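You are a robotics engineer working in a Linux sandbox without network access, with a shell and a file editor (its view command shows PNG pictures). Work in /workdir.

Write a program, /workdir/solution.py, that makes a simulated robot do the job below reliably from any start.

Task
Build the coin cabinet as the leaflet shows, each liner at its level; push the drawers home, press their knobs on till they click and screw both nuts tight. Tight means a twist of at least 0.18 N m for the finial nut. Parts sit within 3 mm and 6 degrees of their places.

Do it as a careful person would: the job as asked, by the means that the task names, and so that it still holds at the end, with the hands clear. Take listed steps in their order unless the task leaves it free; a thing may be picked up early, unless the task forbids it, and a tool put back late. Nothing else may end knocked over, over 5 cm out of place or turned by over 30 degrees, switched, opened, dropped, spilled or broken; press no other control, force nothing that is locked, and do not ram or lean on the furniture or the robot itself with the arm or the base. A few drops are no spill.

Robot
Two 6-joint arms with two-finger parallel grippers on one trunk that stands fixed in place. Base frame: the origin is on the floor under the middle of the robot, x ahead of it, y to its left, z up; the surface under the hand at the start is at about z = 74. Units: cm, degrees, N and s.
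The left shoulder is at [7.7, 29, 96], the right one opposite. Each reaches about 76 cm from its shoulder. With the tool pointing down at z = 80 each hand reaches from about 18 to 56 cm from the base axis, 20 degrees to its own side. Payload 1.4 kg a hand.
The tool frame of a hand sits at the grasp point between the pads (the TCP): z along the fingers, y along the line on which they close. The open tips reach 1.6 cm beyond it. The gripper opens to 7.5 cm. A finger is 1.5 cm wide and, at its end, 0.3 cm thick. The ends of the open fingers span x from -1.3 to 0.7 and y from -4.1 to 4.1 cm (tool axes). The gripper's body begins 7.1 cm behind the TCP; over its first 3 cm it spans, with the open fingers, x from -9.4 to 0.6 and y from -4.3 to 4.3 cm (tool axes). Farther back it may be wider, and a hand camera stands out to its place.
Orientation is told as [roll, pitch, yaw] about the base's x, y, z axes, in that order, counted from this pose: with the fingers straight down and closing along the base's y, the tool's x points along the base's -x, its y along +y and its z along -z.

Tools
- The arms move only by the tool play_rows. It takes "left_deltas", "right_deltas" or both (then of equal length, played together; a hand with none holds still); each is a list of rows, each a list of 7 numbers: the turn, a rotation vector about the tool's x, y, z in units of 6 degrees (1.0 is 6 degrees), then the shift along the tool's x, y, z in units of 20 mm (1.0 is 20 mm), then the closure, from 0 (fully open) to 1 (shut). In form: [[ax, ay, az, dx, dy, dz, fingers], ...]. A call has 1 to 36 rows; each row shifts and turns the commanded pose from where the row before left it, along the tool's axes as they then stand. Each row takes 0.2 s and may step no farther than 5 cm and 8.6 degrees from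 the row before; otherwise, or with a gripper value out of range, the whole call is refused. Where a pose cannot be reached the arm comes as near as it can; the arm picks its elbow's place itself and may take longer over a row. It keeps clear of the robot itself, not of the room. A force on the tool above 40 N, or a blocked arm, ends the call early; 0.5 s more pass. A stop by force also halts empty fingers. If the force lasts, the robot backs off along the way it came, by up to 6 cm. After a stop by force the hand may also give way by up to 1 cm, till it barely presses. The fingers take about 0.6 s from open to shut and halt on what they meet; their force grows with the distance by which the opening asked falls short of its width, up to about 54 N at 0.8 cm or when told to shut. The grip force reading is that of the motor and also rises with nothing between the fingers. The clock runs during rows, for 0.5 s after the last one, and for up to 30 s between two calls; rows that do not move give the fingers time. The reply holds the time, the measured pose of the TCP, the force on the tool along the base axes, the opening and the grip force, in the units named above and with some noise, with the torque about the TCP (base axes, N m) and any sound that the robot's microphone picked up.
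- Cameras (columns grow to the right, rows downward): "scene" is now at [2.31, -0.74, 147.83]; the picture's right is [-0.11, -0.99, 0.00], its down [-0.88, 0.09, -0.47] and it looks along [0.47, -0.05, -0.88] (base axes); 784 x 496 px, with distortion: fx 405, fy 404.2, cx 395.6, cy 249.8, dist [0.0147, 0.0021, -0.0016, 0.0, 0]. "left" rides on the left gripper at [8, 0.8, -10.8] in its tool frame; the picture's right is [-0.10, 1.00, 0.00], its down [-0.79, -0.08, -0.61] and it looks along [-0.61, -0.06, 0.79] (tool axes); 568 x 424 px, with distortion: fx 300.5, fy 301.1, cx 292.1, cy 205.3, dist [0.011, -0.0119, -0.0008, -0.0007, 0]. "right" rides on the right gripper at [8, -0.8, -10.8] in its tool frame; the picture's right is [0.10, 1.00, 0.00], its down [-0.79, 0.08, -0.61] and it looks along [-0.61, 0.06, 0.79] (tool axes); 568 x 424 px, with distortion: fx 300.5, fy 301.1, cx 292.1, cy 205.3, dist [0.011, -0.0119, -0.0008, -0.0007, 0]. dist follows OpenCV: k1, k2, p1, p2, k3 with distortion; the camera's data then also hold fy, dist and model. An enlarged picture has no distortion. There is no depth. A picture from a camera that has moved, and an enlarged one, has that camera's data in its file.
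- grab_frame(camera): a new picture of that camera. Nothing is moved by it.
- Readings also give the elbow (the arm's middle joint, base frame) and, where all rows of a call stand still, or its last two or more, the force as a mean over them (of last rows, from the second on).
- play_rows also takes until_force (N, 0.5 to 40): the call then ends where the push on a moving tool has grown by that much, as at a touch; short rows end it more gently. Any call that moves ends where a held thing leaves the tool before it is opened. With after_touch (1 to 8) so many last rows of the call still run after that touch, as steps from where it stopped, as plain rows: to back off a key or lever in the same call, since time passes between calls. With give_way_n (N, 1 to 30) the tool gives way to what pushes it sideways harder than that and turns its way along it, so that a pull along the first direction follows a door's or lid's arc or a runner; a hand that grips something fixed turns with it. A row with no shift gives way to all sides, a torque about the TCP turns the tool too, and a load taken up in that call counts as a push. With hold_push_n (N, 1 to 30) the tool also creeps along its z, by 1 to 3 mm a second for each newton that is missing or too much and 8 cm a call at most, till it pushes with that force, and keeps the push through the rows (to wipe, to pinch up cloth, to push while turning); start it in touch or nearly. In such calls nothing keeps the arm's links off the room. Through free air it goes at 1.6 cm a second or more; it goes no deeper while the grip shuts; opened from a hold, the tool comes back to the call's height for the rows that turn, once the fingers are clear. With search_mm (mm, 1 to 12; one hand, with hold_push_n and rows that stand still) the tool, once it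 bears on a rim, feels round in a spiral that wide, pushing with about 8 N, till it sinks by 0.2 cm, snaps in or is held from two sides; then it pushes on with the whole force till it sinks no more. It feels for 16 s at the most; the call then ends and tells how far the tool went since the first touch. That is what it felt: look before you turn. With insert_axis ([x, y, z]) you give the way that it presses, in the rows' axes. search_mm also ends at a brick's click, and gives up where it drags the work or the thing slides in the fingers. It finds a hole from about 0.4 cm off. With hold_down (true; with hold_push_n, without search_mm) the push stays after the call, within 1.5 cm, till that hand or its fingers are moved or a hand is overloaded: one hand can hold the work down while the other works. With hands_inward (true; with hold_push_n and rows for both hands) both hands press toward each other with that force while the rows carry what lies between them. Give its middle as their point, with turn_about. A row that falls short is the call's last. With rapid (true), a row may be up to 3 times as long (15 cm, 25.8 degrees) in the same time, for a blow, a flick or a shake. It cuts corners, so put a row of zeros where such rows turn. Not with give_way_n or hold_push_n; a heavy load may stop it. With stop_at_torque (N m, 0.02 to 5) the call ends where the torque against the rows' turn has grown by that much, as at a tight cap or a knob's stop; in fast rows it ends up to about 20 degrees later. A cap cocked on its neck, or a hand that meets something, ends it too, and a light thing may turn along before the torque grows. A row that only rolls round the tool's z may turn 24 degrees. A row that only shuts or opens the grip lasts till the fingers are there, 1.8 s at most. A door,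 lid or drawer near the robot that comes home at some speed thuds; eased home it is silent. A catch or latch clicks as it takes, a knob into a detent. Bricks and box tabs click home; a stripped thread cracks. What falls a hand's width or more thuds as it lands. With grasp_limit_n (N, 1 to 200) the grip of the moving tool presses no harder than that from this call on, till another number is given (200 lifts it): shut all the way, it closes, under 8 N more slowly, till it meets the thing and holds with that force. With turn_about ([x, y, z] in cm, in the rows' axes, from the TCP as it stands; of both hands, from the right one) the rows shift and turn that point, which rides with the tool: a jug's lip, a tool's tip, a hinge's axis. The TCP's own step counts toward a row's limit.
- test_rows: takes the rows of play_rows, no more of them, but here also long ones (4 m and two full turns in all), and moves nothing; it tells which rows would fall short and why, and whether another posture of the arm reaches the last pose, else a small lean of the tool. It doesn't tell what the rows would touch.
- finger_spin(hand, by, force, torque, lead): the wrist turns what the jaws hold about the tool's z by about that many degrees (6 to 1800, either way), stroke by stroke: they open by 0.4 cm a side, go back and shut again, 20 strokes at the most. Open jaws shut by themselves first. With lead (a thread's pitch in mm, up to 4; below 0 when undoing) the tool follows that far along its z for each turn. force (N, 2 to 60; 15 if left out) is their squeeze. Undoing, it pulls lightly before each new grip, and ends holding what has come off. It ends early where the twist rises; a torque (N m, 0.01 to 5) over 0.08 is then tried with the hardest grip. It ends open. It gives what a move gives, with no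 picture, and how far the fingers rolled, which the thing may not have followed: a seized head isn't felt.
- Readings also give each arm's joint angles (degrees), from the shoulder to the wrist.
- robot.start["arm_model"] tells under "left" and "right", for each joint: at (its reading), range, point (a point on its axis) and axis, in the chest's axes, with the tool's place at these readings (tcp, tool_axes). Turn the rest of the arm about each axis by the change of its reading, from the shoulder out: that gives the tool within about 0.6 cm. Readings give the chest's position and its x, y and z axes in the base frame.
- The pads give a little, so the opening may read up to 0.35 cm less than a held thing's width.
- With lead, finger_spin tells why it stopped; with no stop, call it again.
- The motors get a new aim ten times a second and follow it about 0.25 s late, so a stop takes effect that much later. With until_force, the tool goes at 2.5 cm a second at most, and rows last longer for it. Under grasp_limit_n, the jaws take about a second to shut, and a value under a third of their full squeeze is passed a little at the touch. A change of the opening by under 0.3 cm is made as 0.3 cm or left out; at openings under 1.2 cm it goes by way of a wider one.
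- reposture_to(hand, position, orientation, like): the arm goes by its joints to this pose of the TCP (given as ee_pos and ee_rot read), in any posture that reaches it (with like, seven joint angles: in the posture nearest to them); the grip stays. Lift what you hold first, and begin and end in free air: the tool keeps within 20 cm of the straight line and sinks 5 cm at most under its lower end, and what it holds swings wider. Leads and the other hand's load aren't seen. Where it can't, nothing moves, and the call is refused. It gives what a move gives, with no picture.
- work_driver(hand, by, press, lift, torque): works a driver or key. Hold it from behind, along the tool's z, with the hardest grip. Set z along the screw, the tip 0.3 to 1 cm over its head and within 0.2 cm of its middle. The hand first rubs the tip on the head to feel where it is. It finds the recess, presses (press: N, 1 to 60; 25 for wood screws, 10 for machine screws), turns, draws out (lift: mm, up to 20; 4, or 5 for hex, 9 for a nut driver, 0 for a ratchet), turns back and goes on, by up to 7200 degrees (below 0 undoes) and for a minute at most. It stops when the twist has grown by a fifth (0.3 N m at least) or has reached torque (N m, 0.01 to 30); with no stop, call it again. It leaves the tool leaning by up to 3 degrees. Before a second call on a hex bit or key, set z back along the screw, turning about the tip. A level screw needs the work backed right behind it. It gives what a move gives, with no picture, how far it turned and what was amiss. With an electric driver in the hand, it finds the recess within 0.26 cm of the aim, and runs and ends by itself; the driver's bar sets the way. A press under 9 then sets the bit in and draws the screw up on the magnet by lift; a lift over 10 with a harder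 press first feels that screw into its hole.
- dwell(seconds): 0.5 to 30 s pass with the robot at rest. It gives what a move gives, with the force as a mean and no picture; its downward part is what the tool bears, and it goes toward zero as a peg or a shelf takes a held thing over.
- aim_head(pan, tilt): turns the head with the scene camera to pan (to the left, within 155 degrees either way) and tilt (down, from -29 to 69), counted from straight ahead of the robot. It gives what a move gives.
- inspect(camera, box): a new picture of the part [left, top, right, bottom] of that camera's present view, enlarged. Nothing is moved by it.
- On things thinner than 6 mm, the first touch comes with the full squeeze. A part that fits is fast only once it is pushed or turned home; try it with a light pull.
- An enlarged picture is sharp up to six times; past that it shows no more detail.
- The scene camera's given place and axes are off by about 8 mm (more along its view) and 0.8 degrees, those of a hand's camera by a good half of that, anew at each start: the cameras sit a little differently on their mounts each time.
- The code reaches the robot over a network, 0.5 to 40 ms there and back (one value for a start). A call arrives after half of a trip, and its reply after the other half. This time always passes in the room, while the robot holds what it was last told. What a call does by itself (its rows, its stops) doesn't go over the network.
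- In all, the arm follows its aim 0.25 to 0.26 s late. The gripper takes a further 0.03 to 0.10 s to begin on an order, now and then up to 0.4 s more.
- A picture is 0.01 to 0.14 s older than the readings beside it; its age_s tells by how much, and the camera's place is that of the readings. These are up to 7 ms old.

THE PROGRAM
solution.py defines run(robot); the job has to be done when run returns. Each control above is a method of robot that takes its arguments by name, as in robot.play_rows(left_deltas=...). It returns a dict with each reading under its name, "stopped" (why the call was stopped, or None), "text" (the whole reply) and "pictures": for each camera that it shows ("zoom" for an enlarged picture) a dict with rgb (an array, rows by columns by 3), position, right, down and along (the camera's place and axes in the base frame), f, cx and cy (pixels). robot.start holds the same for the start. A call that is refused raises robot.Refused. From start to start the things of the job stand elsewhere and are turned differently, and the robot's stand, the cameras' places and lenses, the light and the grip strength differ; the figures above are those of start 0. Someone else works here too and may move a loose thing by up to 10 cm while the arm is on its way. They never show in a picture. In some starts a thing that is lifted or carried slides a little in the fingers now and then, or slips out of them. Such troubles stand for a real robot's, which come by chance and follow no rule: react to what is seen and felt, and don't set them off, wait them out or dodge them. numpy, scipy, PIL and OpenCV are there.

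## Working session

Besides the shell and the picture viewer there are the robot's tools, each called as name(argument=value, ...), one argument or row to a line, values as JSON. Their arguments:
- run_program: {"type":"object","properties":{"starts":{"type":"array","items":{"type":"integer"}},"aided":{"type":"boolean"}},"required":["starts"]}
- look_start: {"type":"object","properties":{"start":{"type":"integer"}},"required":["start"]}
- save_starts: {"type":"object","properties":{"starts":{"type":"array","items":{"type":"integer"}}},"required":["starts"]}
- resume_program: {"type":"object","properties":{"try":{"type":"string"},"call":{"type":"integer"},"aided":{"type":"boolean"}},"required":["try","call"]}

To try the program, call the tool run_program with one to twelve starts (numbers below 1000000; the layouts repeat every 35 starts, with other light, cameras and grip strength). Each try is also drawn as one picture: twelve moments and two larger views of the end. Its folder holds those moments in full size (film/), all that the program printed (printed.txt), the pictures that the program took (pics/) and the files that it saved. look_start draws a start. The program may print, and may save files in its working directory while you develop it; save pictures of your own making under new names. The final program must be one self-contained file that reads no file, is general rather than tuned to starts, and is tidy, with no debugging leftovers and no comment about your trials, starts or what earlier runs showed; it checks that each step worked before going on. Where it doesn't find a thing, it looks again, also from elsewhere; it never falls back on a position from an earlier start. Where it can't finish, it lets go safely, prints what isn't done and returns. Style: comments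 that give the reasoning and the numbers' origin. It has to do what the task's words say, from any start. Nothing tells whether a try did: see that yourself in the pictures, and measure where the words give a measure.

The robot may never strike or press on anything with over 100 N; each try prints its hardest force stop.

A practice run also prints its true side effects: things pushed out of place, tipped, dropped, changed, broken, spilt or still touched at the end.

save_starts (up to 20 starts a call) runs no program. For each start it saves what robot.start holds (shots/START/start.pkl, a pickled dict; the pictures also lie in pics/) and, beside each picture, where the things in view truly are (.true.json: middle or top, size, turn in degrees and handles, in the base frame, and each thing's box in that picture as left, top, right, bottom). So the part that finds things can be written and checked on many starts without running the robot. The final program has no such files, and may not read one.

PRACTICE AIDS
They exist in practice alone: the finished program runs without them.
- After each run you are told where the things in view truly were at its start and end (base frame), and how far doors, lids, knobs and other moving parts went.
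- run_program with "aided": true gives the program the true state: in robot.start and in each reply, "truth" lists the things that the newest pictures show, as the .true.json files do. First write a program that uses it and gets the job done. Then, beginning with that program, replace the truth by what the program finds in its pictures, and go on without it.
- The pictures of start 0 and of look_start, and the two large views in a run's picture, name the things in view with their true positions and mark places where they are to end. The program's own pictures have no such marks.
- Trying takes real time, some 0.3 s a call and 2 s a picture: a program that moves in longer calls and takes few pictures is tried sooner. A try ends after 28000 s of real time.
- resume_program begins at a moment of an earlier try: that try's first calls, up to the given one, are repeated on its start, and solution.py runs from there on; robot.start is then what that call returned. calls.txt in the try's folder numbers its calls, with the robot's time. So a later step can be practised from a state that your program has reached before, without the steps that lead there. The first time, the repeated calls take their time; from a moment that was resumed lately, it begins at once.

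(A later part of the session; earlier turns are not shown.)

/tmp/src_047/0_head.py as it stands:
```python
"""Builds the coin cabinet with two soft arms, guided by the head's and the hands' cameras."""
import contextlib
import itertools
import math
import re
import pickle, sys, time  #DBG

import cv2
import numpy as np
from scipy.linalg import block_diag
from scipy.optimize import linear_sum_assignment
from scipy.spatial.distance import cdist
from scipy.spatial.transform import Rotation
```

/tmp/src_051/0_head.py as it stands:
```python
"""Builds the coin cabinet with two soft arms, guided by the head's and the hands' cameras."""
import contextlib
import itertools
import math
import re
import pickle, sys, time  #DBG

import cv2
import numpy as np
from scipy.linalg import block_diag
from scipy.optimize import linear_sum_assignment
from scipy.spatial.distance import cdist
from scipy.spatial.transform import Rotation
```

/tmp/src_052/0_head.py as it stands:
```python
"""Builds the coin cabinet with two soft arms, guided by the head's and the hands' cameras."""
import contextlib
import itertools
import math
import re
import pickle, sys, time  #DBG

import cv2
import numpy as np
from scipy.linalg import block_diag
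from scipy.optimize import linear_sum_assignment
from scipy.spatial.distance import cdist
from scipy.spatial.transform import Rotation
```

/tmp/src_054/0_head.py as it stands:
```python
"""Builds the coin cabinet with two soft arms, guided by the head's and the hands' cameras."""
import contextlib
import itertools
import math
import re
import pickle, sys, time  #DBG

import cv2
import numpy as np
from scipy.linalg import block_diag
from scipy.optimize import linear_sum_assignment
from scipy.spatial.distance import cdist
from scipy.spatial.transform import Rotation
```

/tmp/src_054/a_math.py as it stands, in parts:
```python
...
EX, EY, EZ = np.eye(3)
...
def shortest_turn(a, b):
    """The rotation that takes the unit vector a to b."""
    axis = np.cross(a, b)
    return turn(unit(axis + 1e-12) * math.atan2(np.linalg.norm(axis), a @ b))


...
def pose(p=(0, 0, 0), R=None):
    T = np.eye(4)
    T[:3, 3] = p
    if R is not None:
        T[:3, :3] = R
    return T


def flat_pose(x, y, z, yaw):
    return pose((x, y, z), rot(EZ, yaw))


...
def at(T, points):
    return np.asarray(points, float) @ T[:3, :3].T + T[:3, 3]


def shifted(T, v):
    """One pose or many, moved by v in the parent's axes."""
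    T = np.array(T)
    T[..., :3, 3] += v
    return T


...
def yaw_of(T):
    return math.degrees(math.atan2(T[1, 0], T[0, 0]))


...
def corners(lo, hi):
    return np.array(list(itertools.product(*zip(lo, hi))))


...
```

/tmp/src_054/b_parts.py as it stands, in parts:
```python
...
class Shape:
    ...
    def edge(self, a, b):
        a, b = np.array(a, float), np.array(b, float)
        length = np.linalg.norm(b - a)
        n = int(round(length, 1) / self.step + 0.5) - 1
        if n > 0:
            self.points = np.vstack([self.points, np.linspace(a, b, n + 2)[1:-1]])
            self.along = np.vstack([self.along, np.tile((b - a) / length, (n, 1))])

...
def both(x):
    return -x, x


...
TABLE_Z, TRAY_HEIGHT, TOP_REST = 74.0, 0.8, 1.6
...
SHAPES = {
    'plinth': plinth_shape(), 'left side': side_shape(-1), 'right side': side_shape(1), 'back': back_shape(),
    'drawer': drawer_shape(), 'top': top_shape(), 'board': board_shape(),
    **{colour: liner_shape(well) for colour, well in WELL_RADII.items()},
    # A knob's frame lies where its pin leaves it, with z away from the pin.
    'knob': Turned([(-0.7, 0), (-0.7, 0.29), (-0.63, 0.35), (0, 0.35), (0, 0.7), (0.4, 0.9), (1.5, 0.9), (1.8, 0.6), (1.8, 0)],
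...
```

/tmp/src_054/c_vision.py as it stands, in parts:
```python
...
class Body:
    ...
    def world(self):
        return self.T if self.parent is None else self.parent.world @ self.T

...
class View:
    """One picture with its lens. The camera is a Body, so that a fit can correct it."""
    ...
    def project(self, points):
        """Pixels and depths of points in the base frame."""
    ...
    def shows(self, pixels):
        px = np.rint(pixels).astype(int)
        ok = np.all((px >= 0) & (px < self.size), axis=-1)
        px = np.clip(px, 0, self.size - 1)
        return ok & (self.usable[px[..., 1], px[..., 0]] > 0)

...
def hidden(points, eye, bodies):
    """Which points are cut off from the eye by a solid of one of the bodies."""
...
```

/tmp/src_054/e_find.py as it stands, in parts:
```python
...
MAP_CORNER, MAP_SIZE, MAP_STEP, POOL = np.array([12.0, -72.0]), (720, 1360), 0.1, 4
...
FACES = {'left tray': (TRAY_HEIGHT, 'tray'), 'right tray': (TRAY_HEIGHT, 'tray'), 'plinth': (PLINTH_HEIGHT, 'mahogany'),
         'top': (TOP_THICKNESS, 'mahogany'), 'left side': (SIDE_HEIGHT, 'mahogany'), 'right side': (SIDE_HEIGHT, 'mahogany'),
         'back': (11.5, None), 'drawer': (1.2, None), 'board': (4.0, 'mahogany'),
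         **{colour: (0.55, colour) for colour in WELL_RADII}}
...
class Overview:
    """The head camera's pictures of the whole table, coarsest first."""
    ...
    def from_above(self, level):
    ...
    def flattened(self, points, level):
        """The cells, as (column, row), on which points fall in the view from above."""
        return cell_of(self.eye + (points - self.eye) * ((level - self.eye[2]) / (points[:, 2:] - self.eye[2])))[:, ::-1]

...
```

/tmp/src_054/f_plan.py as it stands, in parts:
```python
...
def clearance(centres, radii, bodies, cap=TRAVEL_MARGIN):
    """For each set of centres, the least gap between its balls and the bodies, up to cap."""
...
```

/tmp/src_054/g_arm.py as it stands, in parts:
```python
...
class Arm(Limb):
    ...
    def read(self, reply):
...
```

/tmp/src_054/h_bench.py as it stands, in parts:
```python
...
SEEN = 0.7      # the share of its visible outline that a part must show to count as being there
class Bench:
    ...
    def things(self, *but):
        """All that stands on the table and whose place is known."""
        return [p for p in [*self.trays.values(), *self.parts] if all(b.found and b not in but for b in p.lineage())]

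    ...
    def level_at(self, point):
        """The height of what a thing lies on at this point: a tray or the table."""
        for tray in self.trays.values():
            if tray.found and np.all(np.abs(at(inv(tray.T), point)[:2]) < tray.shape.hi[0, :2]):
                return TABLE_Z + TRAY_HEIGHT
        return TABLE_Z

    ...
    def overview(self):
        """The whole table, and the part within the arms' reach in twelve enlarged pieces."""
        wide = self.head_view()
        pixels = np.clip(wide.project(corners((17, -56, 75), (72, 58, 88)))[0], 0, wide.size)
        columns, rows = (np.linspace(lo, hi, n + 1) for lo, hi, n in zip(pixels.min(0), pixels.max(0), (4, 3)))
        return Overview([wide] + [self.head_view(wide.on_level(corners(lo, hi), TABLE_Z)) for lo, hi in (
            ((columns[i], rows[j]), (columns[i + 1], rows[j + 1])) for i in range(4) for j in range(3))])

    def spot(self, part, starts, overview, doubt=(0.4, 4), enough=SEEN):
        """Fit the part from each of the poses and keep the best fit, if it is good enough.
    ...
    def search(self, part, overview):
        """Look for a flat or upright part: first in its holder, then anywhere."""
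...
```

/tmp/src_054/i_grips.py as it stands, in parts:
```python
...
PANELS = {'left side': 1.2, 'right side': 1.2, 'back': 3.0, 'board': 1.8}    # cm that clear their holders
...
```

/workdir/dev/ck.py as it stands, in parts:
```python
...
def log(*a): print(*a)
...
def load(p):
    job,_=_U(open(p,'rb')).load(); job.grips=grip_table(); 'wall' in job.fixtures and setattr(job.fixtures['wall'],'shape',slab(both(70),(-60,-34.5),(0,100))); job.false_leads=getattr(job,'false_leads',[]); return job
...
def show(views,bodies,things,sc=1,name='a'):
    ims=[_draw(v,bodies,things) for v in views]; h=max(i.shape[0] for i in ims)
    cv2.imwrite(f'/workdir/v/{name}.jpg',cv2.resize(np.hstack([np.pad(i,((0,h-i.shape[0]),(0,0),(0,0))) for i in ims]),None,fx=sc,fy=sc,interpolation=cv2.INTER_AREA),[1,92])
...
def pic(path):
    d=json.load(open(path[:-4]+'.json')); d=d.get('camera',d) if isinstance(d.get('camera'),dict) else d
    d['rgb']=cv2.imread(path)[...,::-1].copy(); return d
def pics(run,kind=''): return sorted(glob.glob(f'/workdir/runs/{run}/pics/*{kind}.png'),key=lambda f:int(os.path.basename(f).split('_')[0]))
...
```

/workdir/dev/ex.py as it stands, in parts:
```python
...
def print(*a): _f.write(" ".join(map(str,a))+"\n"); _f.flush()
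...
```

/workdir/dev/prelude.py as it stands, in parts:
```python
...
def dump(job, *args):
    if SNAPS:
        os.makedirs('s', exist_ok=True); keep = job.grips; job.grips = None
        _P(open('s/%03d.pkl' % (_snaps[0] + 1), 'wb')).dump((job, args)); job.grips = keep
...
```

View /workdir/v/a.jpg

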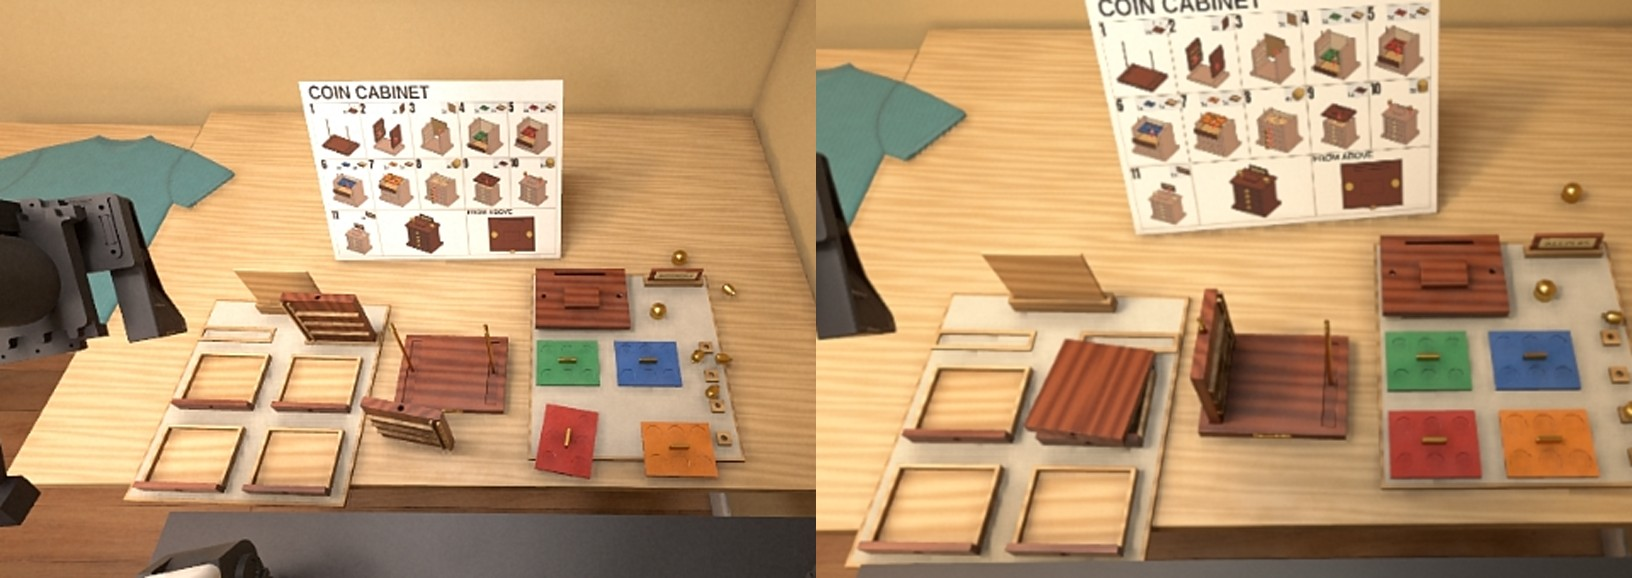

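```bash
cd /workdir; cat src/c_vision.py | sed -n 95,299p
```

```text
def hidden(points, eye, bodies):
    """Which points are cut off from the eye by a solid of one of the bodies."""
    out = np.zeros(len(points), bool)
    start = points + 0.04 * unit(eye - points)
    for body in bodies:
        back = inv(body.world)
        p = at(back, start)
        d = at(back, eye) - p
        d[np.abs(d) < 1e-9] = 1e-9
        lo, hi = body.shape.bounds
        a, b = (lo - p) / d, (hi - p) / d
        near = np.flatnonzero(~out & (np.maximum(np.minimum(a, b).max(1), 0) < np.minimum(np.maximum(a, b).min(1), 1)))
        if len(near):
            p, d = p[near, None], d[near, None]
            a, b = (body.shape.lo + 0.005 - p) / d, (body.shape.hi - 0.005 - p) / d
            out[near] = (np.maximum(np.minimum(a, b).max(2), 0) < np.minimum(np.maximum(a, b).min(2), 1)).any(1)
    return out


class Trace:
    """The visible outline of one body in one view, with the picture's edges across it."""

    def __init__(self, view, body, blockers, reach):
        self.view, self.body, self.reach = view, body, reach
        T, eye = body.world, view.camera.world[:3, 3]
        local, along = body.shape.outline(at(inv(T), eye))
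        points = at(T, local)
        px, depth = view.project(points)
        step = view.project(at(T, local + 0.02 * along))[0] - px
        length = np.linalg.norm(step, axis=1)
        per_cm = view.f[0] / np.maximum(depth, 1)
        # Edges seen end on tell nothing, and samples nearer than 3 pixels tell the same.
        keep = (depth > 2) & view.shows(px) & (length > 0.005 * per_cm)
        share = np.minimum(length / 0.02 * body.shape.step / 3.0, 1)
        keep &= np.diff(np.floor(np.cumsum(share)), prepend=0) > 0
        self.index = np.flatnonzero(keep)
        blockers = [b for b in blockers if b is not body or not isinstance(b.shape, Turned)]
        if len(self.index):
            self.index = self.index[~hidden(points[self.index], eye, blockers)]
        self.local, self.pixels = local[self.index], px[self.index]
        self.noise = np.hypot(EDGE_NOISE, SHAPE_ERROR * per_cm[self.index])
        self.count = len(self.index)
        if self.count:
            tangent = unit(step[self.index])
            self.normal = tangent[:, ::-1] * (1, -1)
            if reach:
                self.read_edges(tangent)

    def read_edges(self, tangent):
        view = self.view
        across = np.arange(-self.reach - 3, self.reach + 4)
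        line = self.pixels[:, None] + across[:, None] * self.normal[:, None]
        strip = line[:, :, None] + np.arange(-2, 3)[:, None] * tangent[:, None, None]
        tone = view.sample(view.tone, strip).mean(2)
        slope = (tone[:, 2:] - tone[:, :-2]) / 2
        grey = slope.mean(2, keepdims=True)
        # A change of hue counts more than one of brightness, which grain and shadows also make.
        power = np.sqrt(grey[..., 0] ** 2 + 2 * ((slope - grey) ** 2).sum(2))
        left, mid, right = power[:, 1:-3], power[:, 2:-2], power[:, 3:-1]
        crisp = mid - 0.7 * np.minimum(power[:, :-4], power[:, 4:])
        peak = (mid > left) & (mid >= right) & view.shows(line[:, 3:-3])
        self.strength = np.where(peak, np.clip((crisp - 0.006) / 0.03, 0, 1), 0)
        self.offset = across[3:-3] + 0.5 * (left - right) / np.minimum(left - 2 * mid + right, -1e-9) * peak

    def moved(self):
        """How far each sample now lies across its edge from where the picture was read."""
        return ((self.view.project(at(self.body.world, self.local))[0] - self.pixels) * self.normal).sum(1)

    def slopes(self, free):
        """Derivatives of moved() by the twists of the free bodies."""
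        view = self.view
        points = at(self.body.world, self.local)
        cam = view.camera.world
        c = at(inv(cam), points)
        n = self.normal * view.f
        g = (np.c_[n, -(n * c[:, :2]).sum(1) / c[:, 2]] / c[:, 2:]) @ cam[:3, :3].T
        J = np.zeros((self.count, 6 * len(free)))
        carried, carrying = self.body.lineage(), view.camera.lineage()
        for i, body in enumerate(free):
            sign = (body in carried) - (body in carrying)
            if sign:
                axes = np.eye(3) if body.parent is None else body.parent.world[:3, :3]
                J[:, 6 * i:6 * i + 6] = sign * np.c_[g @ axes, np.cross(points - body.world[:3, 3], g) @ axes]
        return J

    def match(self, width):
        """Per sample, the way to the likeliest edge within about width pixels, and its weight."""
        way = self.offset - self.moved()[:, None]
        merit = self.strength * np.exp(-0.5 * (way / width) ** 2)
        best = merit.argmax(1)
        rows = np.arange(self.count)
        return way[rows, best], merit[rows, best]

    def commit(self):
        """Forget all edges but the ones on which the samples lie now."""
        way = np.abs(self.offset - self.moved()[:, None]) + 99 * (self.strength == 0)
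        self.strength = self.strength * ((way == way.min(1, keepdims=True)) & (way < 1.2 + self.noise[:, None]))


def coarse_search(traces, free, prior, rng):
    """The twist, drawn from the prior, under which most samples fall on edges."""
    J = np.vstack([t.slopes(free) for t in traces])
    reach = traces[0].reach
    strength = np.vstack([t.strength for t in traces]).astype(np.float32)
    pick = rng.permutation(len(J))[:500]
    J, strength = J[pick], strength[pick]
    root = np.linalg.cholesky(prior)
    # Search along the few directions of the prior that move the outline most.
    _, gain, basis = np.linalg.svd(J @ root / math.sqrt(len(J)), full_matrices=False)
    basis = basis[gain > 0.5]
    if not len(basis):
        return np.zeros(len(prior))
    gain = gain[:len(basis)]
    A = (J @ root @ basis.T).astype(np.float32)
    rows = np.arange(len(J))[:, None] * (2 * reach + 3)
    draws = rng.normal(size=(len(basis), 2500)) * 1.3
    draws[:, 0] = 0
    for width in np.geomspace(max(reach / 8, 1.2), 1.0, 5):
        ridge = np.zeros_like(strength)
        for k in range(-int(3 * width), int(3 * width) + 1):
            moved = np.roll(strength, k, 1)
            moved[:, :max(k, 0)] = moved[:, moved.shape[1] + min(k, 0):] = 0
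            ridge = np.maximum(ridge, moved * math.exp(-0.5 * (k / width) ** 2))
        ridge = np.pad(ridge, ((0, 0), (1, 1))).ravel()
        cols = np.clip(np.rint(A @ draws.astype(np.float32)).astype(int) + reach + 1, 0, 2 * reach + 2)
        score = ridge[rows + cols].mean(0) - 0.002 * (draws ** 2).sum(0)
        elite = draws[:, np.argsort(-score)[:40]]
        draws = np.repeat(elite, 25, 1)
        draws += rng.normal(size=draws.shape) * np.minimum(0.7 * width / gain, 0.6)[:, None]
        draws[:, ::25] = elite
    return root @ basis.T @ elite[:, 0]


def doubt_of(bodies):
    return block_diag(*[b.cov + 1e-12 * np.eye(6) for b in bodies])


def set_poses(bodies, poses):
    for body, T in zip(bodies, poses):
        body.T = T


def nudge_all(bodies, twist):
    for i, body in enumerate(bodies):
        body.T = nudged(body.T, twist[6 * i:6 * i + 6])


def refine(traces, free, start, widths):
    """Least squares on the traces' matches, and on the free bodies' poses as they were at the start.

    Each free body gets its new covariance as .found_cov.
    """
    info = np.linalg.inv(doubt_of(free))
    for width in widths:
        off = np.concatenate([gap(b.T, T) for b, T in zip(free, start)])
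        H, pull = info.copy(), -info @ off
        for t in traces:
            way, weight = t.match(width)
            J = t.slopes(free)
            # Neighbouring samples share their errors: a trace counts as 30 samples at most.
            weight = weight * min(1, 30 / t.count) / t.noise ** 2
            H += J.T @ (J * weight[:, None])
            pull += J.T @ (way * weight)
        nudge_all(free, np.linalg.solve(H, pull))
    cov = np.linalg.inv(H)
    for i, body in enumerate(free):
        body.found_cov = cov[6 * i:6 * i + 6, 6 * i:6 * i + 6]


def fit(views, seen, free, blockers, searches=None, start=None):
    """Correct the poses of the free bodies so that the seen ones lie on the views' edges.

    searches lists pairs like (seen, free) for which a coarse search comes first. The free bodies' doubts
    are counted from start, or else from where they are. Returns the traces.
    """
    rng = np.random.default_rng(0)
    start = start or [b.T for b in free]

    def trace(bodies, reach):
        traces = [Trace(v, b, blockers, reach) for v in views for b in bodies]
        return [t for t in traces if t.count >= 3]

    for shown, moved in [(seen, free)] if searches is None else searches:
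        traces = trace(shown, 0)
        if traces:
            J = np.vstack([t.slopes(moved) for t in traces])
            doubt = np.percentile(np.sqrt(((J @ doubt_of(moved)) * J).sum(1)), 85)
            if doubt > 1.0:
                traces = trace(shown, int(np.clip(3 * doubt + 2, 5, 70)))
                nudge_all(moved, coarse_search(traces, moved, doubt_of(moved), rng))
    for widths in ((2.5, 2.0, 1.5), (1.5, 1.0, 1.0, 0.8, 0.8)):
        traces = trace(seen, 6)
        refine(traces, free, start, widths)
    return traces


def support(traces, bodies):
    """The share of the bodies' visible outline that lies on edges, and the number of samples that do."""
    good = total = 0
    for t in traces:
        if t.body in bodies:
            way, weight = t.match(0.7 + 0.7 * t.noise[:, None])
            good, total = good + int(((np.abs(way) < 0.8 + t.noise) & (weight > 0.15)).sum()), total + t.count
    return good / max(total, 1), good
```

```bash
cd /workdir; cat src/g_arm.py | sed -n 50,233p; sed -n 60,203p src/f_plan.py
```

```text
def read_pose(reply, name):
    R = Rotation.from_euler('xyz', reply[name + '_ee_rot'], degrees=True).as_matrix()
    return pose(reply[name + '_ee_pos'], R @ np.diag([-1.0, 1, -1]))


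class Arm(Limb):
    # N m for each degree by which a joint is held off its aim, from pressing on the table.
    STIFFNESS = np.array([5.0, 6.0, 5.0, 0.5, 0.32, 0.19])

    def __init__(self, link, start, name, side):
        super().__init__(side)
        self.link, self.name, self.closure = link, name, 0.0
        self.held, self.grip = None, None
        self.tool = Body(name + ' hand')
        self.q = self.aim = posture(read_pose(start, name), self.base)[0]
        self.read(start)
        # The camera's true place on the hand shows in where it sees the fingers.
        picture = start['pictures'][name]
        self.camera = Body(name + ' camera', None, inv(read_pose(start, name)) @ camera_pose(picture),
                           spread(0.5, 0.5), self.tool)
        dark = np.clip(picture['rgb'].max(2, keepdims=True), 55, 120).repeat(3, 2)
        fit([View({**picture, 'rgb': dark}, self.camera)], [Body('fingers', finger_outline(), parent=self.tool)],
            [self.camera], [])

    def read(self, reply):
        q = posture(read_pose(reply, self.name), self.base)[0]
        kept = np.r_[np.ones(12), np.full(6, math.exp(-np.abs(q - self.q) @ JOINT_REACH / 40))]
        self.errors = self.errors * kept
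        self.doubt = self.doubt * np.outer(kept, kept) + np.diag((1 - kept ** 2) * np.r_[np.zeros(12), self.DRIFT ** 2])
        self.q, self.opening = q, reply[self.name + '_opening']
        self.force = np.array(reply.get(self.name + '_mean force', reply[self.name + '_wrist_force']))
        self.torque = np.array(reply[self.name + '_torque'])
        self.tool.T = self.forward(q)[1]

    def expect(self):
        """Make ready for a fit: how unsure the hand's pose is. Returns its slopes by the errors."""
        T = self.tool.T = self.forward(self.q)[1]
        J = np.array([gap(self.forward(self.q, self.errors + 1e-4 * e)[1], T) for e in np.eye(18)]).T / 1e-4
        self.doubt[12:, 12:] += np.diag((0.25 * self.DRIFT) ** 2)
        self.tool.cov = J @ self.doubt @ J.T
        return J

    def learn(self, J):
        """Carry the pose that a fit found for the hand over into the errors (a Kalman step)."""
        gain = self.doubt @ J.T @ np.linalg.inv(self.tool.cov)
        self.errors = self.errors + gain @ gap(self.tool.T, self.forward(self.q)[1])
        self.doubt = self.doubt - gain @ (self.tool.cov - self.tool.found_cov) @ gain.T
        self.tool.T = self.forward(self.q)[1]

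    def view(self, points=None):
        """A picture from the hand's camera, enlarged round the points if there are any."""
        if points is None:
            view = self.wide = View(self.link.picture(self.name), self.camera)
        else:
            view = self.link.enlarged(self.name, self.wide, points)
        solids = [corners((-9.4, -4.5, -8.5), (1.1, 4.5, -6.5))]
        for hand, pair in itertools.product(both(1), zip(FINGER, FINGER[1:])):
            solids.append([(x, hand * (self.opening / 2 + y), z) for z, lo, hi, t in pair for x in (lo, hi) for y in (0, t)])
        for solid in solids:
            view.cover(at(self.tool.T, solid))
        view.usable = cv2.erode(view.usable, np.ones((5, 5)))
        view.cover_balls(*self.other.balls())
        return view

    def rows(self, aims):
        T = skeleton(np.vstack([self.aim, aims]), self.base)[1]
        steps = [inv(A) @ B for A, B in zip(T, T[1:])]
        self.aim = np.array(aims[-1])
        return [[float(v) for v in (*np.degrees(rotvec(D)) / 6, *D[:3, 3] / 2, self.closure)] for D in steps]

    def holds(self):
        """Whether the fingers are still as far apart as the held part is wide; the pads give by up to 0.35 cm."""
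        return self.held is not None and self.opening > max(self.grip.width - 0.4, self.grip.width / 3)

    def heed(self, reply):
        """Take in the readings after a move. Returns why it was stopped, if it was."""
        self.read(reply)
        self.other.read(reply)
        # A row that is out of reach also ends the call.
        stopped = reply['stopped'] or next((f'fell short in {why}' for key, why in reply.items() if 'out of reach' in key), None)
        if stopped:
            self.aim = self.q
            self.shyness += 0.5 * ("robot's body" in stopped)
        return stopped

    def play(self, aims, **options):
        """Run through the aims, one a row. A stop is trouble, unless the held part has only shifted in the fingers."""
        # The first aim may be more than a row away.
        aims = np.vstack([self.paced(aims[:1], 18), *aims[1:]])
        while len(aims):
            rows = {self.name + '_deltas': self.rows(aims[:36])}
            stopped, done = self.heed(self.link.call('play_rows', **rows, **options)), 36
            if stopped:
                row = re.search(r'row (\d+).*left the tool', stopped)
                if not (row and self.holds()):
                    raise Trouble(f'the {self.name} arm {stopped}')
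                done = int(row[1])
            aims = np.vstack([self.paced([aims[done - 1]], 6), *aims[done:]]) if stopped else aims[done:]

    def twist(self, way, torque):
        """Turn through the postures, one a row, from where the hand is. Returns whether the torque grew by so much."""
        self.aim = way[0]
        stopped = self.heed(self.link.call('play_rows', **{self.name + '_deltas': self.rows(way[1:])}, stop_at_torque=torque))
        if stopped and 'torque' not in stopped:
            raise Trouble(f'the {self.name} arm {stopped}')
        return bool(stopped)

    def paced(self, way, speed, start=None):
        """Aims, one a row, that run from the present aim through the postures at speed (cm/s)."""
        way = np.vstack([self.aim if start is None else start, way])
        fine = np.vstack([way[:1]] + [np.linspace(a, b, 2 + int(np.abs(b - a).max()))[1:] for a, b in zip(way, way[1:])])
        T = skeleton(fine, self.base)[1]
        shift = np.linalg.norm(np.diff(T[:, :3, 3], axis=0), axis=1)
        angle = np.degrees(Rotation.from_matrix(T[1:, :3, :3] @ np.swapaxes(T[:-1, :3, :3], 1, 2)).magnitude())
        # A row lasts 0.2 s and may turn by 8.6 degrees. The first and last rows are shorter.
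        clock = np.r_[0, np.cumsum(np.maximum(shift / (0.2 * speed), angle / min(8, speed)) + 1e-9)]
        for n in itertools.count(1):
            share = np.minimum(1, np.minimum(np.arange(1, n + 1), np.arange(n, 0, -1)) / 2.5)
            if share.sum() >= clock[-1]:
                times = np.cumsum(share) * clock[-1] / share.sum()
                return np.array([np.interp(times, clock, joint) for joint in fine.T]).T

    def follow(self, way, speed=18):
        """Run through the postures in free air, slowing down at each so as not to cut its corner."""
        # At rest in free air a joint stays within its friction of the aim; if not, the aim is misjudged.
        if np.any(np.abs(self.aim - self.q) > (0.7, 0.9, 0.9, 1.5, 1.5, 1.5)):
            self.aim = self.q
        aims = np.vstack([self.aim] + [self.paced([b], speed, a) for a, b in zip([self.aim, *way], way)])
        try:
            self.play(aims[1:])
        except Trouble:
            # The way that it came is known to be free.
            k = (np.abs(aims - self.q) @ JOINT_REACH).argmin()
            if k > 1 and (self.holds() or not self.held):
                self.play(self.paced(aims[max(k - 4, 0):k - 1][::-1], 6))
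            raise

    def relax(self):
        """Take the aim back to where the arm is, so that it presses on nothing."""
        self.play(self.paced([self.q], 6))

    def reach(self, poses):
        q, slack = self.backward(np.array(poses))
        if np.min(slack) < -1:
            raise Trouble(f'the {self.name} arm cannot reach there')
        return q

    def slide(self, T, speed=6):
        """Go straight to the pose, keeping the lag by which the arm now trails its aim."""
        self.play(self.paced(self.reach(line(self.tool.T, T)) + self.aim - self.q, speed))

    def miss(self, T, points):
        """How far the worst of the points (in the tool's frame) lies from where T would put it."""
        return np.linalg.norm(at(T, points) - at(self.tool.T, points), axis=1).max()

    def settle(self, T, points=TIPS, within=0.07, tries=6):
        """Creep onto the pose. The joints stick and slip by a millimetre, so this takes a few goes."""
        if self.miss(T, points) > 5:
            raise Trouble(f'the {self.name} hand is far from where it should be')
        if self.miss(T, points) > 0.5:
            self.slide(T)
        for _ in range(tries):
            if self.miss(T, points) < within:
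                break
            self.play(self.paced([self.aim + 0.7 * (self.reach(T) - self.q)], 6))

    def lead(self, force, point):
        """By how much the aim has to lead for the hand to exert the force (N) at a point."""
        T, local = self.tool.T, at(inv(self.tool.T), point)
        moves = (at_many(self.forward(self.q + 1e-3 * np.eye(6))[1], local) - at(T, local)) / math.radians(1e-3)
        return moves @ force / 100 / self.STIFFNESS

    def softness(self, direction, point):
        """By how many cm the point gives way for each newton along the direction."""
        ahead = self.forward(self.q + self.lead(direction, point))[1]
        return (at(ahead @ inv(self.tool.T), point) - point) @ direction

    def open_to(self, opening, **options):
        self.closure = float(np.clip(1 - opening / FULL_OPENING, 0, 1))
        self.play([self.aim], **options)


def at_many(T, point):
    return T[:, :3, :3] @ point + T[:, :3, 3]


def placed(balls, T):
    """The balls' centres at each of the poses, as (poses, balls, 3)."""
    return balls[:, :3] @ np.swapaxes(T[:, :3, :3], 1, 2) + T[:, None, :3, 3]


def clearance(centres, radii, bodies, cap=TRAVEL_MARGIN):
    """For each set of centres, the least gap between its balls and the bodies, up to cap."""
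    points, radius = centres.reshape(-1, 3), np.tile(radii, len(centres))
    low, high = np.ascontiguousarray(points.T) - radius - cap, np.ascontiguousarray(points.T) + radius + cap
    lowest, highest = low.min(1), high.max(1)
    gaps = np.full(len(points), cap)
    for body in bodies:
        T = body.world
        box = at(T, body.shape.corners)
        lo, hi = box.min(0), box.max(0)
        if np.all(lowest < hi) and np.all(highest > lo):
            near = np.flatnonzero(np.all(low < hi[:, None], 0) & np.all(high > lo[:, None], 0))
            if len(near):
                distance = box_distance(at(inv(T), points[near]), body.shape.lo, body.shape.hi).min(1)
                gaps[near] = np.minimum(gaps[near], distance - radius[near])
    return gaps.reshape(centres.shape[:2]).min(1)


class Limb:
    """An arm's geometry, with what the cameras have shown about the errors of its readings.

    The errors are a twist of the arm's base (cm, radians), a fixed offset of each joint and a
    second offset of each that changes as the arm moves (degrees). Postures are readings.
    """
    DRIFT = np.array([0.08, 0.12, 0.12, 0.35, 0.35, 0.35])

    def __init__(self, side):
        self.side, self.base = side, np.array([6.0, 30.0 * side, 96.0])
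        self.errors = np.zeros(18)
        self.doubt = block_diag(spread((1.2, 1.2, 0.6), 0.8), np.diag(np.r_[[0.5] * 3, [2.5] * 3, self.DRIFT] ** 2))
        self.q, self.opening, self.other = np.zeros(6), FULL_OPENING, None
        # After mishaps: how much more room the trunk is given (cm), and the postures in which they came about.
        self.shyness, self.taboos = 0.0, []

    def mounting(self, errors):
        return nudged(pose(self.base), errors[:6]) @ pose(-self.base)

    def forward(self, q, errors=None):
        """The skeleton's points and the tool's pose as they truly are at the readings q."""
        errors = self.errors if errors is None else errors
        joints, T = skeleton(q + errors[6:12] + errors[12:], self.base)
        return at(self.mounting(errors), joints), self.mounting(errors) @ T

    def backward(self, T):
        return posture(inv(self.mounting(self.errors)) @ T, self.base, self.errors[6:12] + self.errors[12:])

    def balls(self):
        """The whole arm where it is now, without the small balls of the fingers' upper corners."""
        joints, T = self.forward(self.q)
        hand = hand_balls(self.opening)
        hand = hand[hand[:, 3] != 0.2]
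        return np.vstack([at(T, hand[:, :3]), LINK_WEIGHTS @ joints]), np.r_[hand[:, 3], LINK_RADII]

    def room(self, q, bodies, opening, cargo=None, wary=True):
        """The clearance at each posture from the bodies and, if wary, from the other arm."""
        joints, T = self.forward(q)
        hand = hand_balls(opening) if cargo is None else np.vstack([hand_balls(opening), cargo])
        centres, radii = np.hstack([placed(hand, T), LINK_WEIGHTS @ joints]), np.r_[hand[:, 3], LINK_RADII]
        # The wrist is bulkier sideways than its balls, which matters only beside the wall.
        room = np.min([clearance(centres, radii, bodies), clearance(placed(GUARD_BALLS, T), GUARD_BALLS[:, 3] + self.shyness, [TRUNK]),
                       clearance(LINK_WEIGHTS @ joints, LINK_RADII + 2.5, [b for b in bodies if b.name == 'wall'])], 0)
        if wary:
            theirs, sizes = self.other.balls()
            sizes[-len(LINK_BERTH):] += LINK_BERTH
            radii[-len(LINK_BERTH):] += LINK_BERTH
            reach = radii + sizes.max() + TRAVEL_MARGIN
            i, j = np.nonzero(np.all((centres > theirs.min(0) - reach[:, None]) & (centres < theirs.max(0) + reach[:, None]), 2))
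            if len(i):
                np.minimum.at(room, i, (cdist(centres[i, j], theirs) - sizes).min(1) - radii[j] - 0.7)
        return room

    def unlucky(self, q):
        """How much each posture is like those in which the present step has failed, 1 for each that it equals."""
        return sum(np.exp(-np.sum(((q - taboo) / (10, 10, 10, 20, 20, 20)) ** 2, -1)) for taboo in self.taboos) + 0 * q[..., 0]

    def route(self, goal, bodies, opening, cargo=None, upright=None):
        """Postures that lead from here to the goal through free air, or None.

        upright is a direction in the tool's frame that has to stay within 25 degrees of straight up.
        """
        ends = np.array([self.q, goal])
        end_places, end_room = self.forward(ends)[1][:, :3, 3], self.room(ends, bodies, opening, cargo)

        def free(q):
            T = self.forward(q)[1]
            # The full margin is asked for only away from the two ends, which may be tight.
            need = np.minimum((end_room + slope * cdist(T[:, :3, 3], end_places)).min(1), margin) - 0.05
            level = upright is None or (T[:, 2, :3] @ upright > math.cos(math.radians(25)))
            return (self.room(q, bodies, opening, cargo) >= need) & level

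        def advance(a, b):
            """The farthest posture on the way from a to b that can be come to, and whether it is b."""
            q = spaced(a * JOINT_REACH, b * JOINT_REACH, 0.8) / JOINT_REACH
            for i in range(1, len(q), 12):
                good = free(q[i:i + 12])
                if not good.all():
                    return q[max(0, i + good.argmin() - 3)], False
            return b, True

        def grow(tree, target):
            """A tree is a list of ways from its root; the one that ends nearest to the target is carried on."""
            way = tree[cdist([target * JOINT_REACH], [w[-1] * JOINT_REACH for w in tree]).argmin()]
            end, arrived = advance(way[-1], target)
            if np.abs(end - way[-1]).max() > 0.1:
                tree += [way + [(way[-1] + end) / 2], way + [(way[-1] + end) / 2, end]]
                way = tree[-1]
            return way, arrived

        def sample(scatter):
            """A posture near the straight way, with the hand drawn back and raised."""
            while True:
                q = ends[0] + np.clip(rng.uniform(-0.3, 1.3), 0, 1) * (ends[1] - ends[0]) + scatter * rng.normal(size=6)
                T = self.forward(q)[1]
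                if upright is not None:
                    T[:3, :3] = shortest_turn(T[:3, :3] @ upright, EZ) @ T[:3, :3]
                inward = unit((self.base - T[:3, 3]) * (1, 1, 0))
                q, slack = self.backward(shifted(T, rng.random(3) ** 2 @ [22 * EZ, -10 * T[:3, 2], 15 * inward]))
                if slack > 2 or rng.random() < 0.02:
                    return np.clip(q, JOINT_LOW + 2, JOINT_HIGH - 2)

        slope, margin = 0.2, TRAVEL_MARGIN
        if advance(*ends)[1]:
            return ends
        # Two trees grow from the ends, by turns toward a random posture and toward each other.
        rng, trees = np.random.default_rng(0), [[[q]] for q in ends]
        for i in range(600):
            if i == 80:
                slope, margin = 0.05, 0.7 * TRAVEL_MARGIN
            mine = grow(trees[i % 2], sample(min(i / 6, 25)))[0]
            theirs, met = grow(trees[1 - i % 2], mine[-1])
            if met:
                rest, way = (mine + theirs[::-1])[::1 - 2 * (i % 2)], [ends[0]]
                while len(rest) > 1:
                    rest = rest[next(k for k in range(len(rest) - 1, 0, -1) if k == 1 or advance(rest[0], rest[k])[1]):]
                    way.append(rest[0])
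                return np.array(way)
        return None
```

```bash
cd /workdir; sed -n 1,58p src/f_plan.py; grep -n "def shortest_turn" -A8 src/a_math.py; grep -n "def line\b\|def line(" -A8 src/*.py; A=1 W=170 dev/l 054_start100 277 335 | awk '$0 !~ /spot/ || $(NF-2)>0.62' | head -30
```

```text
# ---------------------------------------------------------------------------
# Keeping clear: the arm is a cloud of balls (x, y, z, radius), the room a set of boxes.
# The hand's sizes come from the data sheet and from its outline in the head's camera.
# ---------------------------------------------------------------------------
FULL_OPENING, FINGERTIP = 7.5, 1.6
# A finger is a wedge with a flat inner face. Per z of the tool: x from, x to, thickness.
FINGER = np.array([(-6.5, -9.4, 1.0, 2.7), (-5, -9.2, 0.9, 2.4), (-4, -6.2, 0.85, 2.0), (-3, -4.6, 0.8, 1.5),
                   (-1.5, -3.2, 0.72, 0.9), (0, -2.1, 0.68, 0.55), (FINGERTIP, -0.8, 0.65, 0.3)])
TRAVEL_MARGIN = 1.3     # cm; the soft arm trails its path by up to a centimetre
JOINT_REACH = np.array([0.75, 0.75, 0.65, 0.4, 0.3, 0.2])    # cm that a degree of each joint moves the hand


def finger_balls():
    balls = []
    for z in 1.45 - np.cumsum(np.r_[0, np.linspace(0.3, 0.8, 14)]):
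        lo, hi, thickness = (np.interp(z, FINGER[:, 0], FINGER[:, k]) for k in (1, 2, 3))
        r = thickness / 2
        balls += [(x, r, z, r) for x in spaced(lo + r, hi - r, max(0.5, 1.5 * r))]
        if r > 0.4:
            balls += [(x, thickness - 0.2, z, 0.2) for x in (lo + 0.2, hi - 0.2)]
    return np.array(balls)


def palm_balls():
    rail = [(x, y, -7.5, 1.25) for x in spaced(-8.5, 0.2, 1.5) for y in spaced(-3.6, 3.6, 1.5)]
    motor = [(-4.4, 0, z, 3.1) for z in (-10.5, -12.5, -14.5)] + [(-8.2, y, -9.6, 1.7) for y in both(0.7)]
    camera = [(x, 0, -12.3, 1.9) for x in (0, 2.2, 4.4, 6.6)] + [(9.0, y, -12.1, 2.1) for y in both(0.8)]
    return np.array(rail + motor + camera)


FINGER_BALLS, PALM_BALLS = finger_balls(), palm_balls()
# The links' balls as weights on the skeleton's points, and their radii with a margin.
LINK_WEIGHTS = np.vstack([np.linspace(a, b, n + 1)[1:] for a, b, n in zip(np.eye(6), np.eye(6)[1:], (6, 2, 7, 2, 1))])
LINK_RADII = np.repeat([4.8, 5.4, 4.6, 4.2, 4.0], (4, 4, 7, 2, 1))
# Toward the other arm the robot keeps the links farther off by so much, as test_rows tells.
LINK_BERTH = np.repeat([3.0, 1.5, 1.0], (8, 7, 3))
# The robot's own parts: the plate that carries the arms, the head's mast and the arms' feet. The robot cuts
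# a move short where these balls round the hand would meet them; the sizes are those that test_rows tells.
PLATE, MAST = ((-25, 16.5), both(43.6), (79, 86.5)), ((-10, 9), both(9), (60, 155))
TRUNK = Body('trunk', slab(*PLATE))
for spans in (MAST, ((-1, 13), (23, 37), (86, 103)), ((-1, 13), (-37, -23), (86, 103))):
    TRUNK.shape.solid(*spans)
GUARD_BALLS = np.array([(x, k * y, z, r) for k in both(1) for x, y, z, r in (
    (0, 3.6, 1.8, 1.2), (-1.1, 3.4, -2, 2.6), (-0.6, 5.1, -5.5, 2.2), (-7.2, 4.1, -6.6, 3.2), (-4.5, 0, -11.8, 2.8), (8.4, 0, -12, 2.1))])


def hand_balls(opening):
    finger = FINGER_BALLS + (0, opening / 2, 0, 0)
    return np.vstack([finger, finger * (1, -1, 1, 1), PALM_BALLS])


def skin(body, frame):
    """Points on the faces of the body's boxes, as balls in the given frame."""
    points = []
    for lo, hi in zip(body.shape.lo, body.shape.hi):
        grid = np.stack(np.meshgrid(*[spaced(a, b, 1.2) for a, b in zip(lo, hi)]), -1).reshape(-1, 3)
        points.append(grid[((grid == lo) | (grid == hi)).any(1)])
    points = at(inv(frame) @ body.world, np.vstack(points))
21:def shortest_turn(a, b):
22-    """The rotation that takes the unit vector a to b."""
23-    axis = np.cross(a, b)
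24-    return turn(unit(axis + 1e-12) * math.atan2(np.linalg.norm(axis), a @ b))
25-
26-
27-def unspun(T, before):
28-    """The pose with T's place and z axis that is turned least from the one before."""
29-    return pose(T[:3, 3], shortest_turn(before[:3, 2], T[:3, 2]) @ before[:3, :3])
src/d_kin.py:61:def line(A, B, step=1.0, angle=5.0):
src/d_kin.py-62-    """Poses from A (left out) straight to B, no farther apart than step (cm) and angle."""
src/d_kin.py-63-    distance, turned = apart(A, B)
src/d_kin.py-64-    n = max(1, math.ceil(distance / step), math.ceil(turned / angle))
src/d_kin.py-65-    d = gap(B, A)
src/d_kin.py-66-    return [nudged(A, d * i / n) for i in range(1, n + 1)]
277    spot left side [46.26 33.02 74.84] -92 0.75 841 True
278    spot left side [46.28 33.04 74.83] 88 0.94 394 True
281    spot left side [46.33 33.06 74.8 ] 88 0.94 372 True
285    spot left side [46.29 33.02 74.8 ] -92 0.74 820 True
289    spot left side [46.33 33.06 74.8 ] 88 0.94 372 True
299    spot left side [44.9 32.09 75.86] 87 0.83 453 True
300    spot left side [17.26 30.36 73.94] 88 0.66 150 False
301    spot left side [46.29 33.02 74.8 ] -92 0.74 820 True
311    spot left side [45.89 31.79 75.41] -92 0.68 678 True
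312    spot left side [18.4 30.67 73.99] -92 0.67 307 False
313  watch left from [-14.53 27.34 14.41] sine 0.95 []
314 travel left 1 legs to [36.21 43. 85.78] [ 34. 22. 110. 53. -40. 96.] lag [-0.11 0.33 0.08 -0.32 -0.52 0.2 ]
315  look #29 c161 True [0.92] left [-0.11 0.06 -0.09 0.19 0.1 -0.27] | 80 90 92 94 97 98
316    spot left side [46.45 33.15 74.66] -88 0.96 52 True
317    spot left side [46.38 32.85 74.84] 88 0.68 43 True
322    spot left side [30.56 48.4 74.78] 88 0.7 90 False
328 looked around (2, 14, 0) []
329 travel left 1 legs to [ 23.89 33.74 112.99] [ 10. -30. 95. 80. 0. 0.] lag [ 0.3 0.04 -0.18 0.15 0.14 0.08]
330 TAKE left side left score -0.1 tcp [-3.68 0. 11.25] z [ 0.5 0. -0.87] x [-0.87 0. -0.5 ] to (array([39.75, 20.42, 75.41]), -1)
331 travel left 1 legs to [30.43 42.6 89.46] [ 17. 1. 125. 47. 28. -67.] lag [ 0.18 0.44 -0.04 -0.43 0.35 -0.28]
332  look #30 c167 False [0.5, 0.46, 0.45] left [ 0.08 -0.14 -0.01 -0.15 -0.21 -0.1 ] 
333       left side [-0.25 -1.19 0.07 0.27 -0.82 3.98] 0.32/86 0.16/42 | 90 83 96 82 95 97
334 TROUBLE left side the left side is not where or as it was 
335 travel left 1 legs to [ 23.9 33.85 113.03] [ 10. -30. 95. 80. 0. 0.] lag [ 0.54 0.14 -0.23 0.29 -0.76 0.93]
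```

```bash
cd /workdir; dev/pa <<'E'
@@ e_
<<<<
    def layers(self, level, material):
        """Pooled maps of edges in 8 directions, then of the material, then of its absence."""
        colour = self.from_above(level)
====
    def layers(self, level, material, known):
        """Pooled maps of edges in 8 directions, without those of the known bodies, then of the material, then of its absence."""
        colour, fresh = self.from_above(level), np.ones(MAP_SIZE, np.float32)
        for body in known:
            points = at(body.world, body.shape.points)
            j, i = np.clip(self.flattened(points[~hidden(points, self.eye, known)], level), 0, np.array(MAP_SIZE[::-1]) - 1).astype(int).T
            fresh[i, j] = 0
        fresh = cv2.erode(fresh, np.ones((7, 7)))
>>>>
<<<<
            layers.append(cv2.dilate(edge, np.ones((7, 7))))
====
            layers.append(cv2.dilate(edge * fresh, np.ones((7, 7))))
>>>>
<<<<
    def guesses(self, kind, foot, yaws, count, near=None):
…
        pad = 66
        layers = np.pad(self.layers(foot + height, material), ((0, 0), (pad, pad), (pad, pad)))
====
    def guesses(self, kind, foot, yaws, count, near=None, known=(), attitude=None):
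        """The poses at which the kind's upper face matches best, within near = (point, radius).

        attitude is the pose at the origin of a part that is not upright.
        """
        shape, (height, material) = SHAPES[kind], FACES[kind]
        if attitude is None:
            attitude = np.eye(4)
        else:
            height = at(attitude, corners(shape.lo[0], shape.hi[0]))[:, 2].max()
        points, along = at(attitude, shape.points), shape.along @ attitude[:3, :3].T
        on_face = np.flatnonzero(np.abs(points[:, 2] - height) < 1e-6)
        on_face = on_face[np.linspace(0, len(on_face) - 1, 90).astype(int)]
        lo, hi = points[on_face, :2].min(0), points[on_face, :2].max(0)
        inset = np.minimum(0.8, (hi - lo) / 2)
        rim = np.array([(a, b) for a in np.linspace(0, 1, 9) for b in np.linspace(0, 1, 9) if {a, b} & {0, 1}])
        spots = np.vstack([points[on_face, :2], lo + inset + rim * (hi - lo - 2 * inset), lo - 0.8 + rim * (hi - lo + 1.6)])
        headings = np.arctan2(along[on_face, 1], along[on_face, 0])
        pad = 66
        layers = np.pad(self.layers(foot + height, material, known), ((0, 0), (pad, pad), (pad, pad)))
>>>>
<<<<
            found.append(flat_pose(*places[i, j], foot, yaws[k]))
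====
            found.append(flat_pose(*places[i, j], foot, yaws[k]) @ attitude)
>>>>
@@ h_
<<<<
def evidence(share, count, weight=3):
====
def on_face(kind, sign):
    """The pose of a panel that lies on its one or its other face, with its middle over the origin."""
    shape = SHAPES[kind]
    R = shortest_turn(sign * np.eye(3)[(shape.hi[0] - shape.lo[0]).argmin()], EZ)
    box = shape.corners @ R.T
    return pose(-np.r_[box.mean(0)[:2], box[:, 2].min()], R)


def evidence(share, count, weight=3):
>>>>
<<<<
    @property
    def middle(self):
====
    @property
    def fallen(self):
        return self.kind in PANELS and self.world[2, 2] < 0.8

    @property
    def middle(self):
>>>>
<<<<
            log('   spot', part.name,
====
            if part.kind in PANELS:
                crowded |= clearance(part.middle[None, None], np.zeros(1), [p for p in others if p.kind in PANELS])[0] < 0.1
            log('   spot', part.name,
>>>>
<<<<
            if self.spot(part, starts, overview, (0.5, 4, 0.8) if heights[0] else (0.4, 4)):
                return True
        return False
====
            # Away from its holder a panel has to show well, since its narrow top is like many another edge.
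            if self.spot(part, starts, overview, (0.5, 4, 0.8) if heights[0] else (0.4, 4), 0.8 if part.kind in PANELS else SEEN):
                return True
        return part.kind in PANELS and self.search_fallen(part, overview)

    def search_fallen(self, panel, overview):
        """Look for a panel that has toppled, and may lie on other things. It will have kept its heading more or less."""
        starts, yaws = [], yaw_of(panel.T) + np.arange(-90, 90, 5)
        for sign in both(1):
            for T in overview.guesses(panel.kind, TABLE_Z + 1.5, yaws, 3, known=self.things(panel), attitude=on_face(panel.kind, sign)):
                ray = at(T, panel.shape.corners.mean(0)) - overview.eye
                starts += [shifted(T, ray * (self.level_at(overview.eye + ray) + height - TABLE_Z - 1.5) / ray[2]) for height in (0, 1, 2)]
        return self.spot(panel, starts, overview, (0.5, 4, 0.8), 0.75)
>>>>
<<<<
            for T, height in itertools.product(overview.guesses(part.kind, TABLE_Z + 0.4 + heights[0], yaws, count, near), heights):
====
            guesses = overview.guesses(part.kind, TABLE_Z + 0.4 + heights[0], yaws, count, near, self.things(part) * (count > 4))
            for T, height in itertools.product(guesses, heights):
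>>>>
E
cat > dev/t20.py <<'E'
exec(open('/workdir/dev/ck.py').read())
import time
def ov(J,run,first):
    P=pics(run); n=[i for i,p in enumerate(P) if os.path.basename(p).startswith('%03d_scene'%first)][0]
    return Overview([View(pic(p),J.head) for p in P[n:n+13]])
for run,ck,first,k in (('054_start100','left_side',149,0),('054_start101','right_side',272,1)):
    J=load(f'runs/{run}/ck_{ck}.pkl'); s=J.sides[k]; s.found=False
    if k==0: s.T=flat_pose(28,15,78,-120)
    O=ov(J,run,first); t=time.time(); J.search(s,O); print(s.found,s.T[:3,3],s.T[:3,:3],time.time()-t)
    vs=sorted(O.views[1:],key=lambda v:-v.shows(v.project(at(s.T,s.shape.corners))[0]).sum())
    show(vs[:2],[s],J.things(),0.9,'ab'[k])
    pickle.dump(s.T,open(f'/tmp/fallen{k}.pkl','wb'))
E
python3 dev/t20.py 2>&1 | awk '$0 !~ /spot/ || $(NF-2)>0.62'; python3 -c "
import cv2,numpy as np
cv2.imwrite('/workdir/v/a.jpg',np.vstack([cv2.resize(cv2.imread('/workdir/v/%s.jpg'%n),(1400,480)) for n in 'ab']))"
```

```text
   spot left side [46.25 32.99 74.84] -92 0.75 837 True
   spot left side [46.31 33.01 74.84] 88 0.94 396 True
   spot left side [46.34 33.03 74.81] 88 0.94 371 True
   spot left side [46.27 32.99 74.81] -92 0.74 825 True
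   spot left side [64.81  6.12 74.  ] 91 0.68 312 False
   spot left side [69.64 -3.42 75.25] 179 0.89 485 False
   spot left side [69.06 -3.26 75.9 ] 179 0.85 431 False
   spot left side [68.54 -3.21 76.46] 179 0.82 449 False
   spot left side [70.06  1.03 74.5 ] -179 0.77 446 False
   spot left side [69.07  1.01 75.82] -179 0.82 402 False
   spot left side [68.51  0.99 76.43] -179 0.78 386 False
   spot left side [74.89 19.54 75.24] -85 0.78 335 False
   spot left side [74.26 19.49 76.29] -83 0.81 280 False
   spot left side [73.59 19.37 76.96] -83 0.81 281 False
True [69.64 -3.42 75.25] [[-0.99 -0.1   0.03]
 [ 0.02  0.05  1.  ]
 [-0.1   0.99 -0.04]] 9.715749025344849
   spot right side [40.2  16.52 74.  ] 178 0.86 301 True
   spot right side [40.19 16.52 74.  ] 178 0.84 287 True
   spot right side [43.66 29.88 77.07] 82 0.93 546 False
   spot right side [43.59 29.83 77.19] 83 0.89 526 False
   spot right side [38.91 37.34 75.72] 173 0.71 251 False
   spot right side [38.47 35.72 78.93] 172 0.67 380 False
   spot right side [ 71.25 -10.42  76.77] -3 0.76 313 False
   spot right side [70.59 -9.92 77.23] 3 0.8 305 False
   spot right side [ 70.51 -10.3   77.33] -3 0.78 321 False
True [43.66 29.88 77.07] [[ 0.13 -0.11 -0.99]
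 [ 0.99  0.05  0.13]
 [ 0.04 -0.99  0.11]] 8.417855262756348
```

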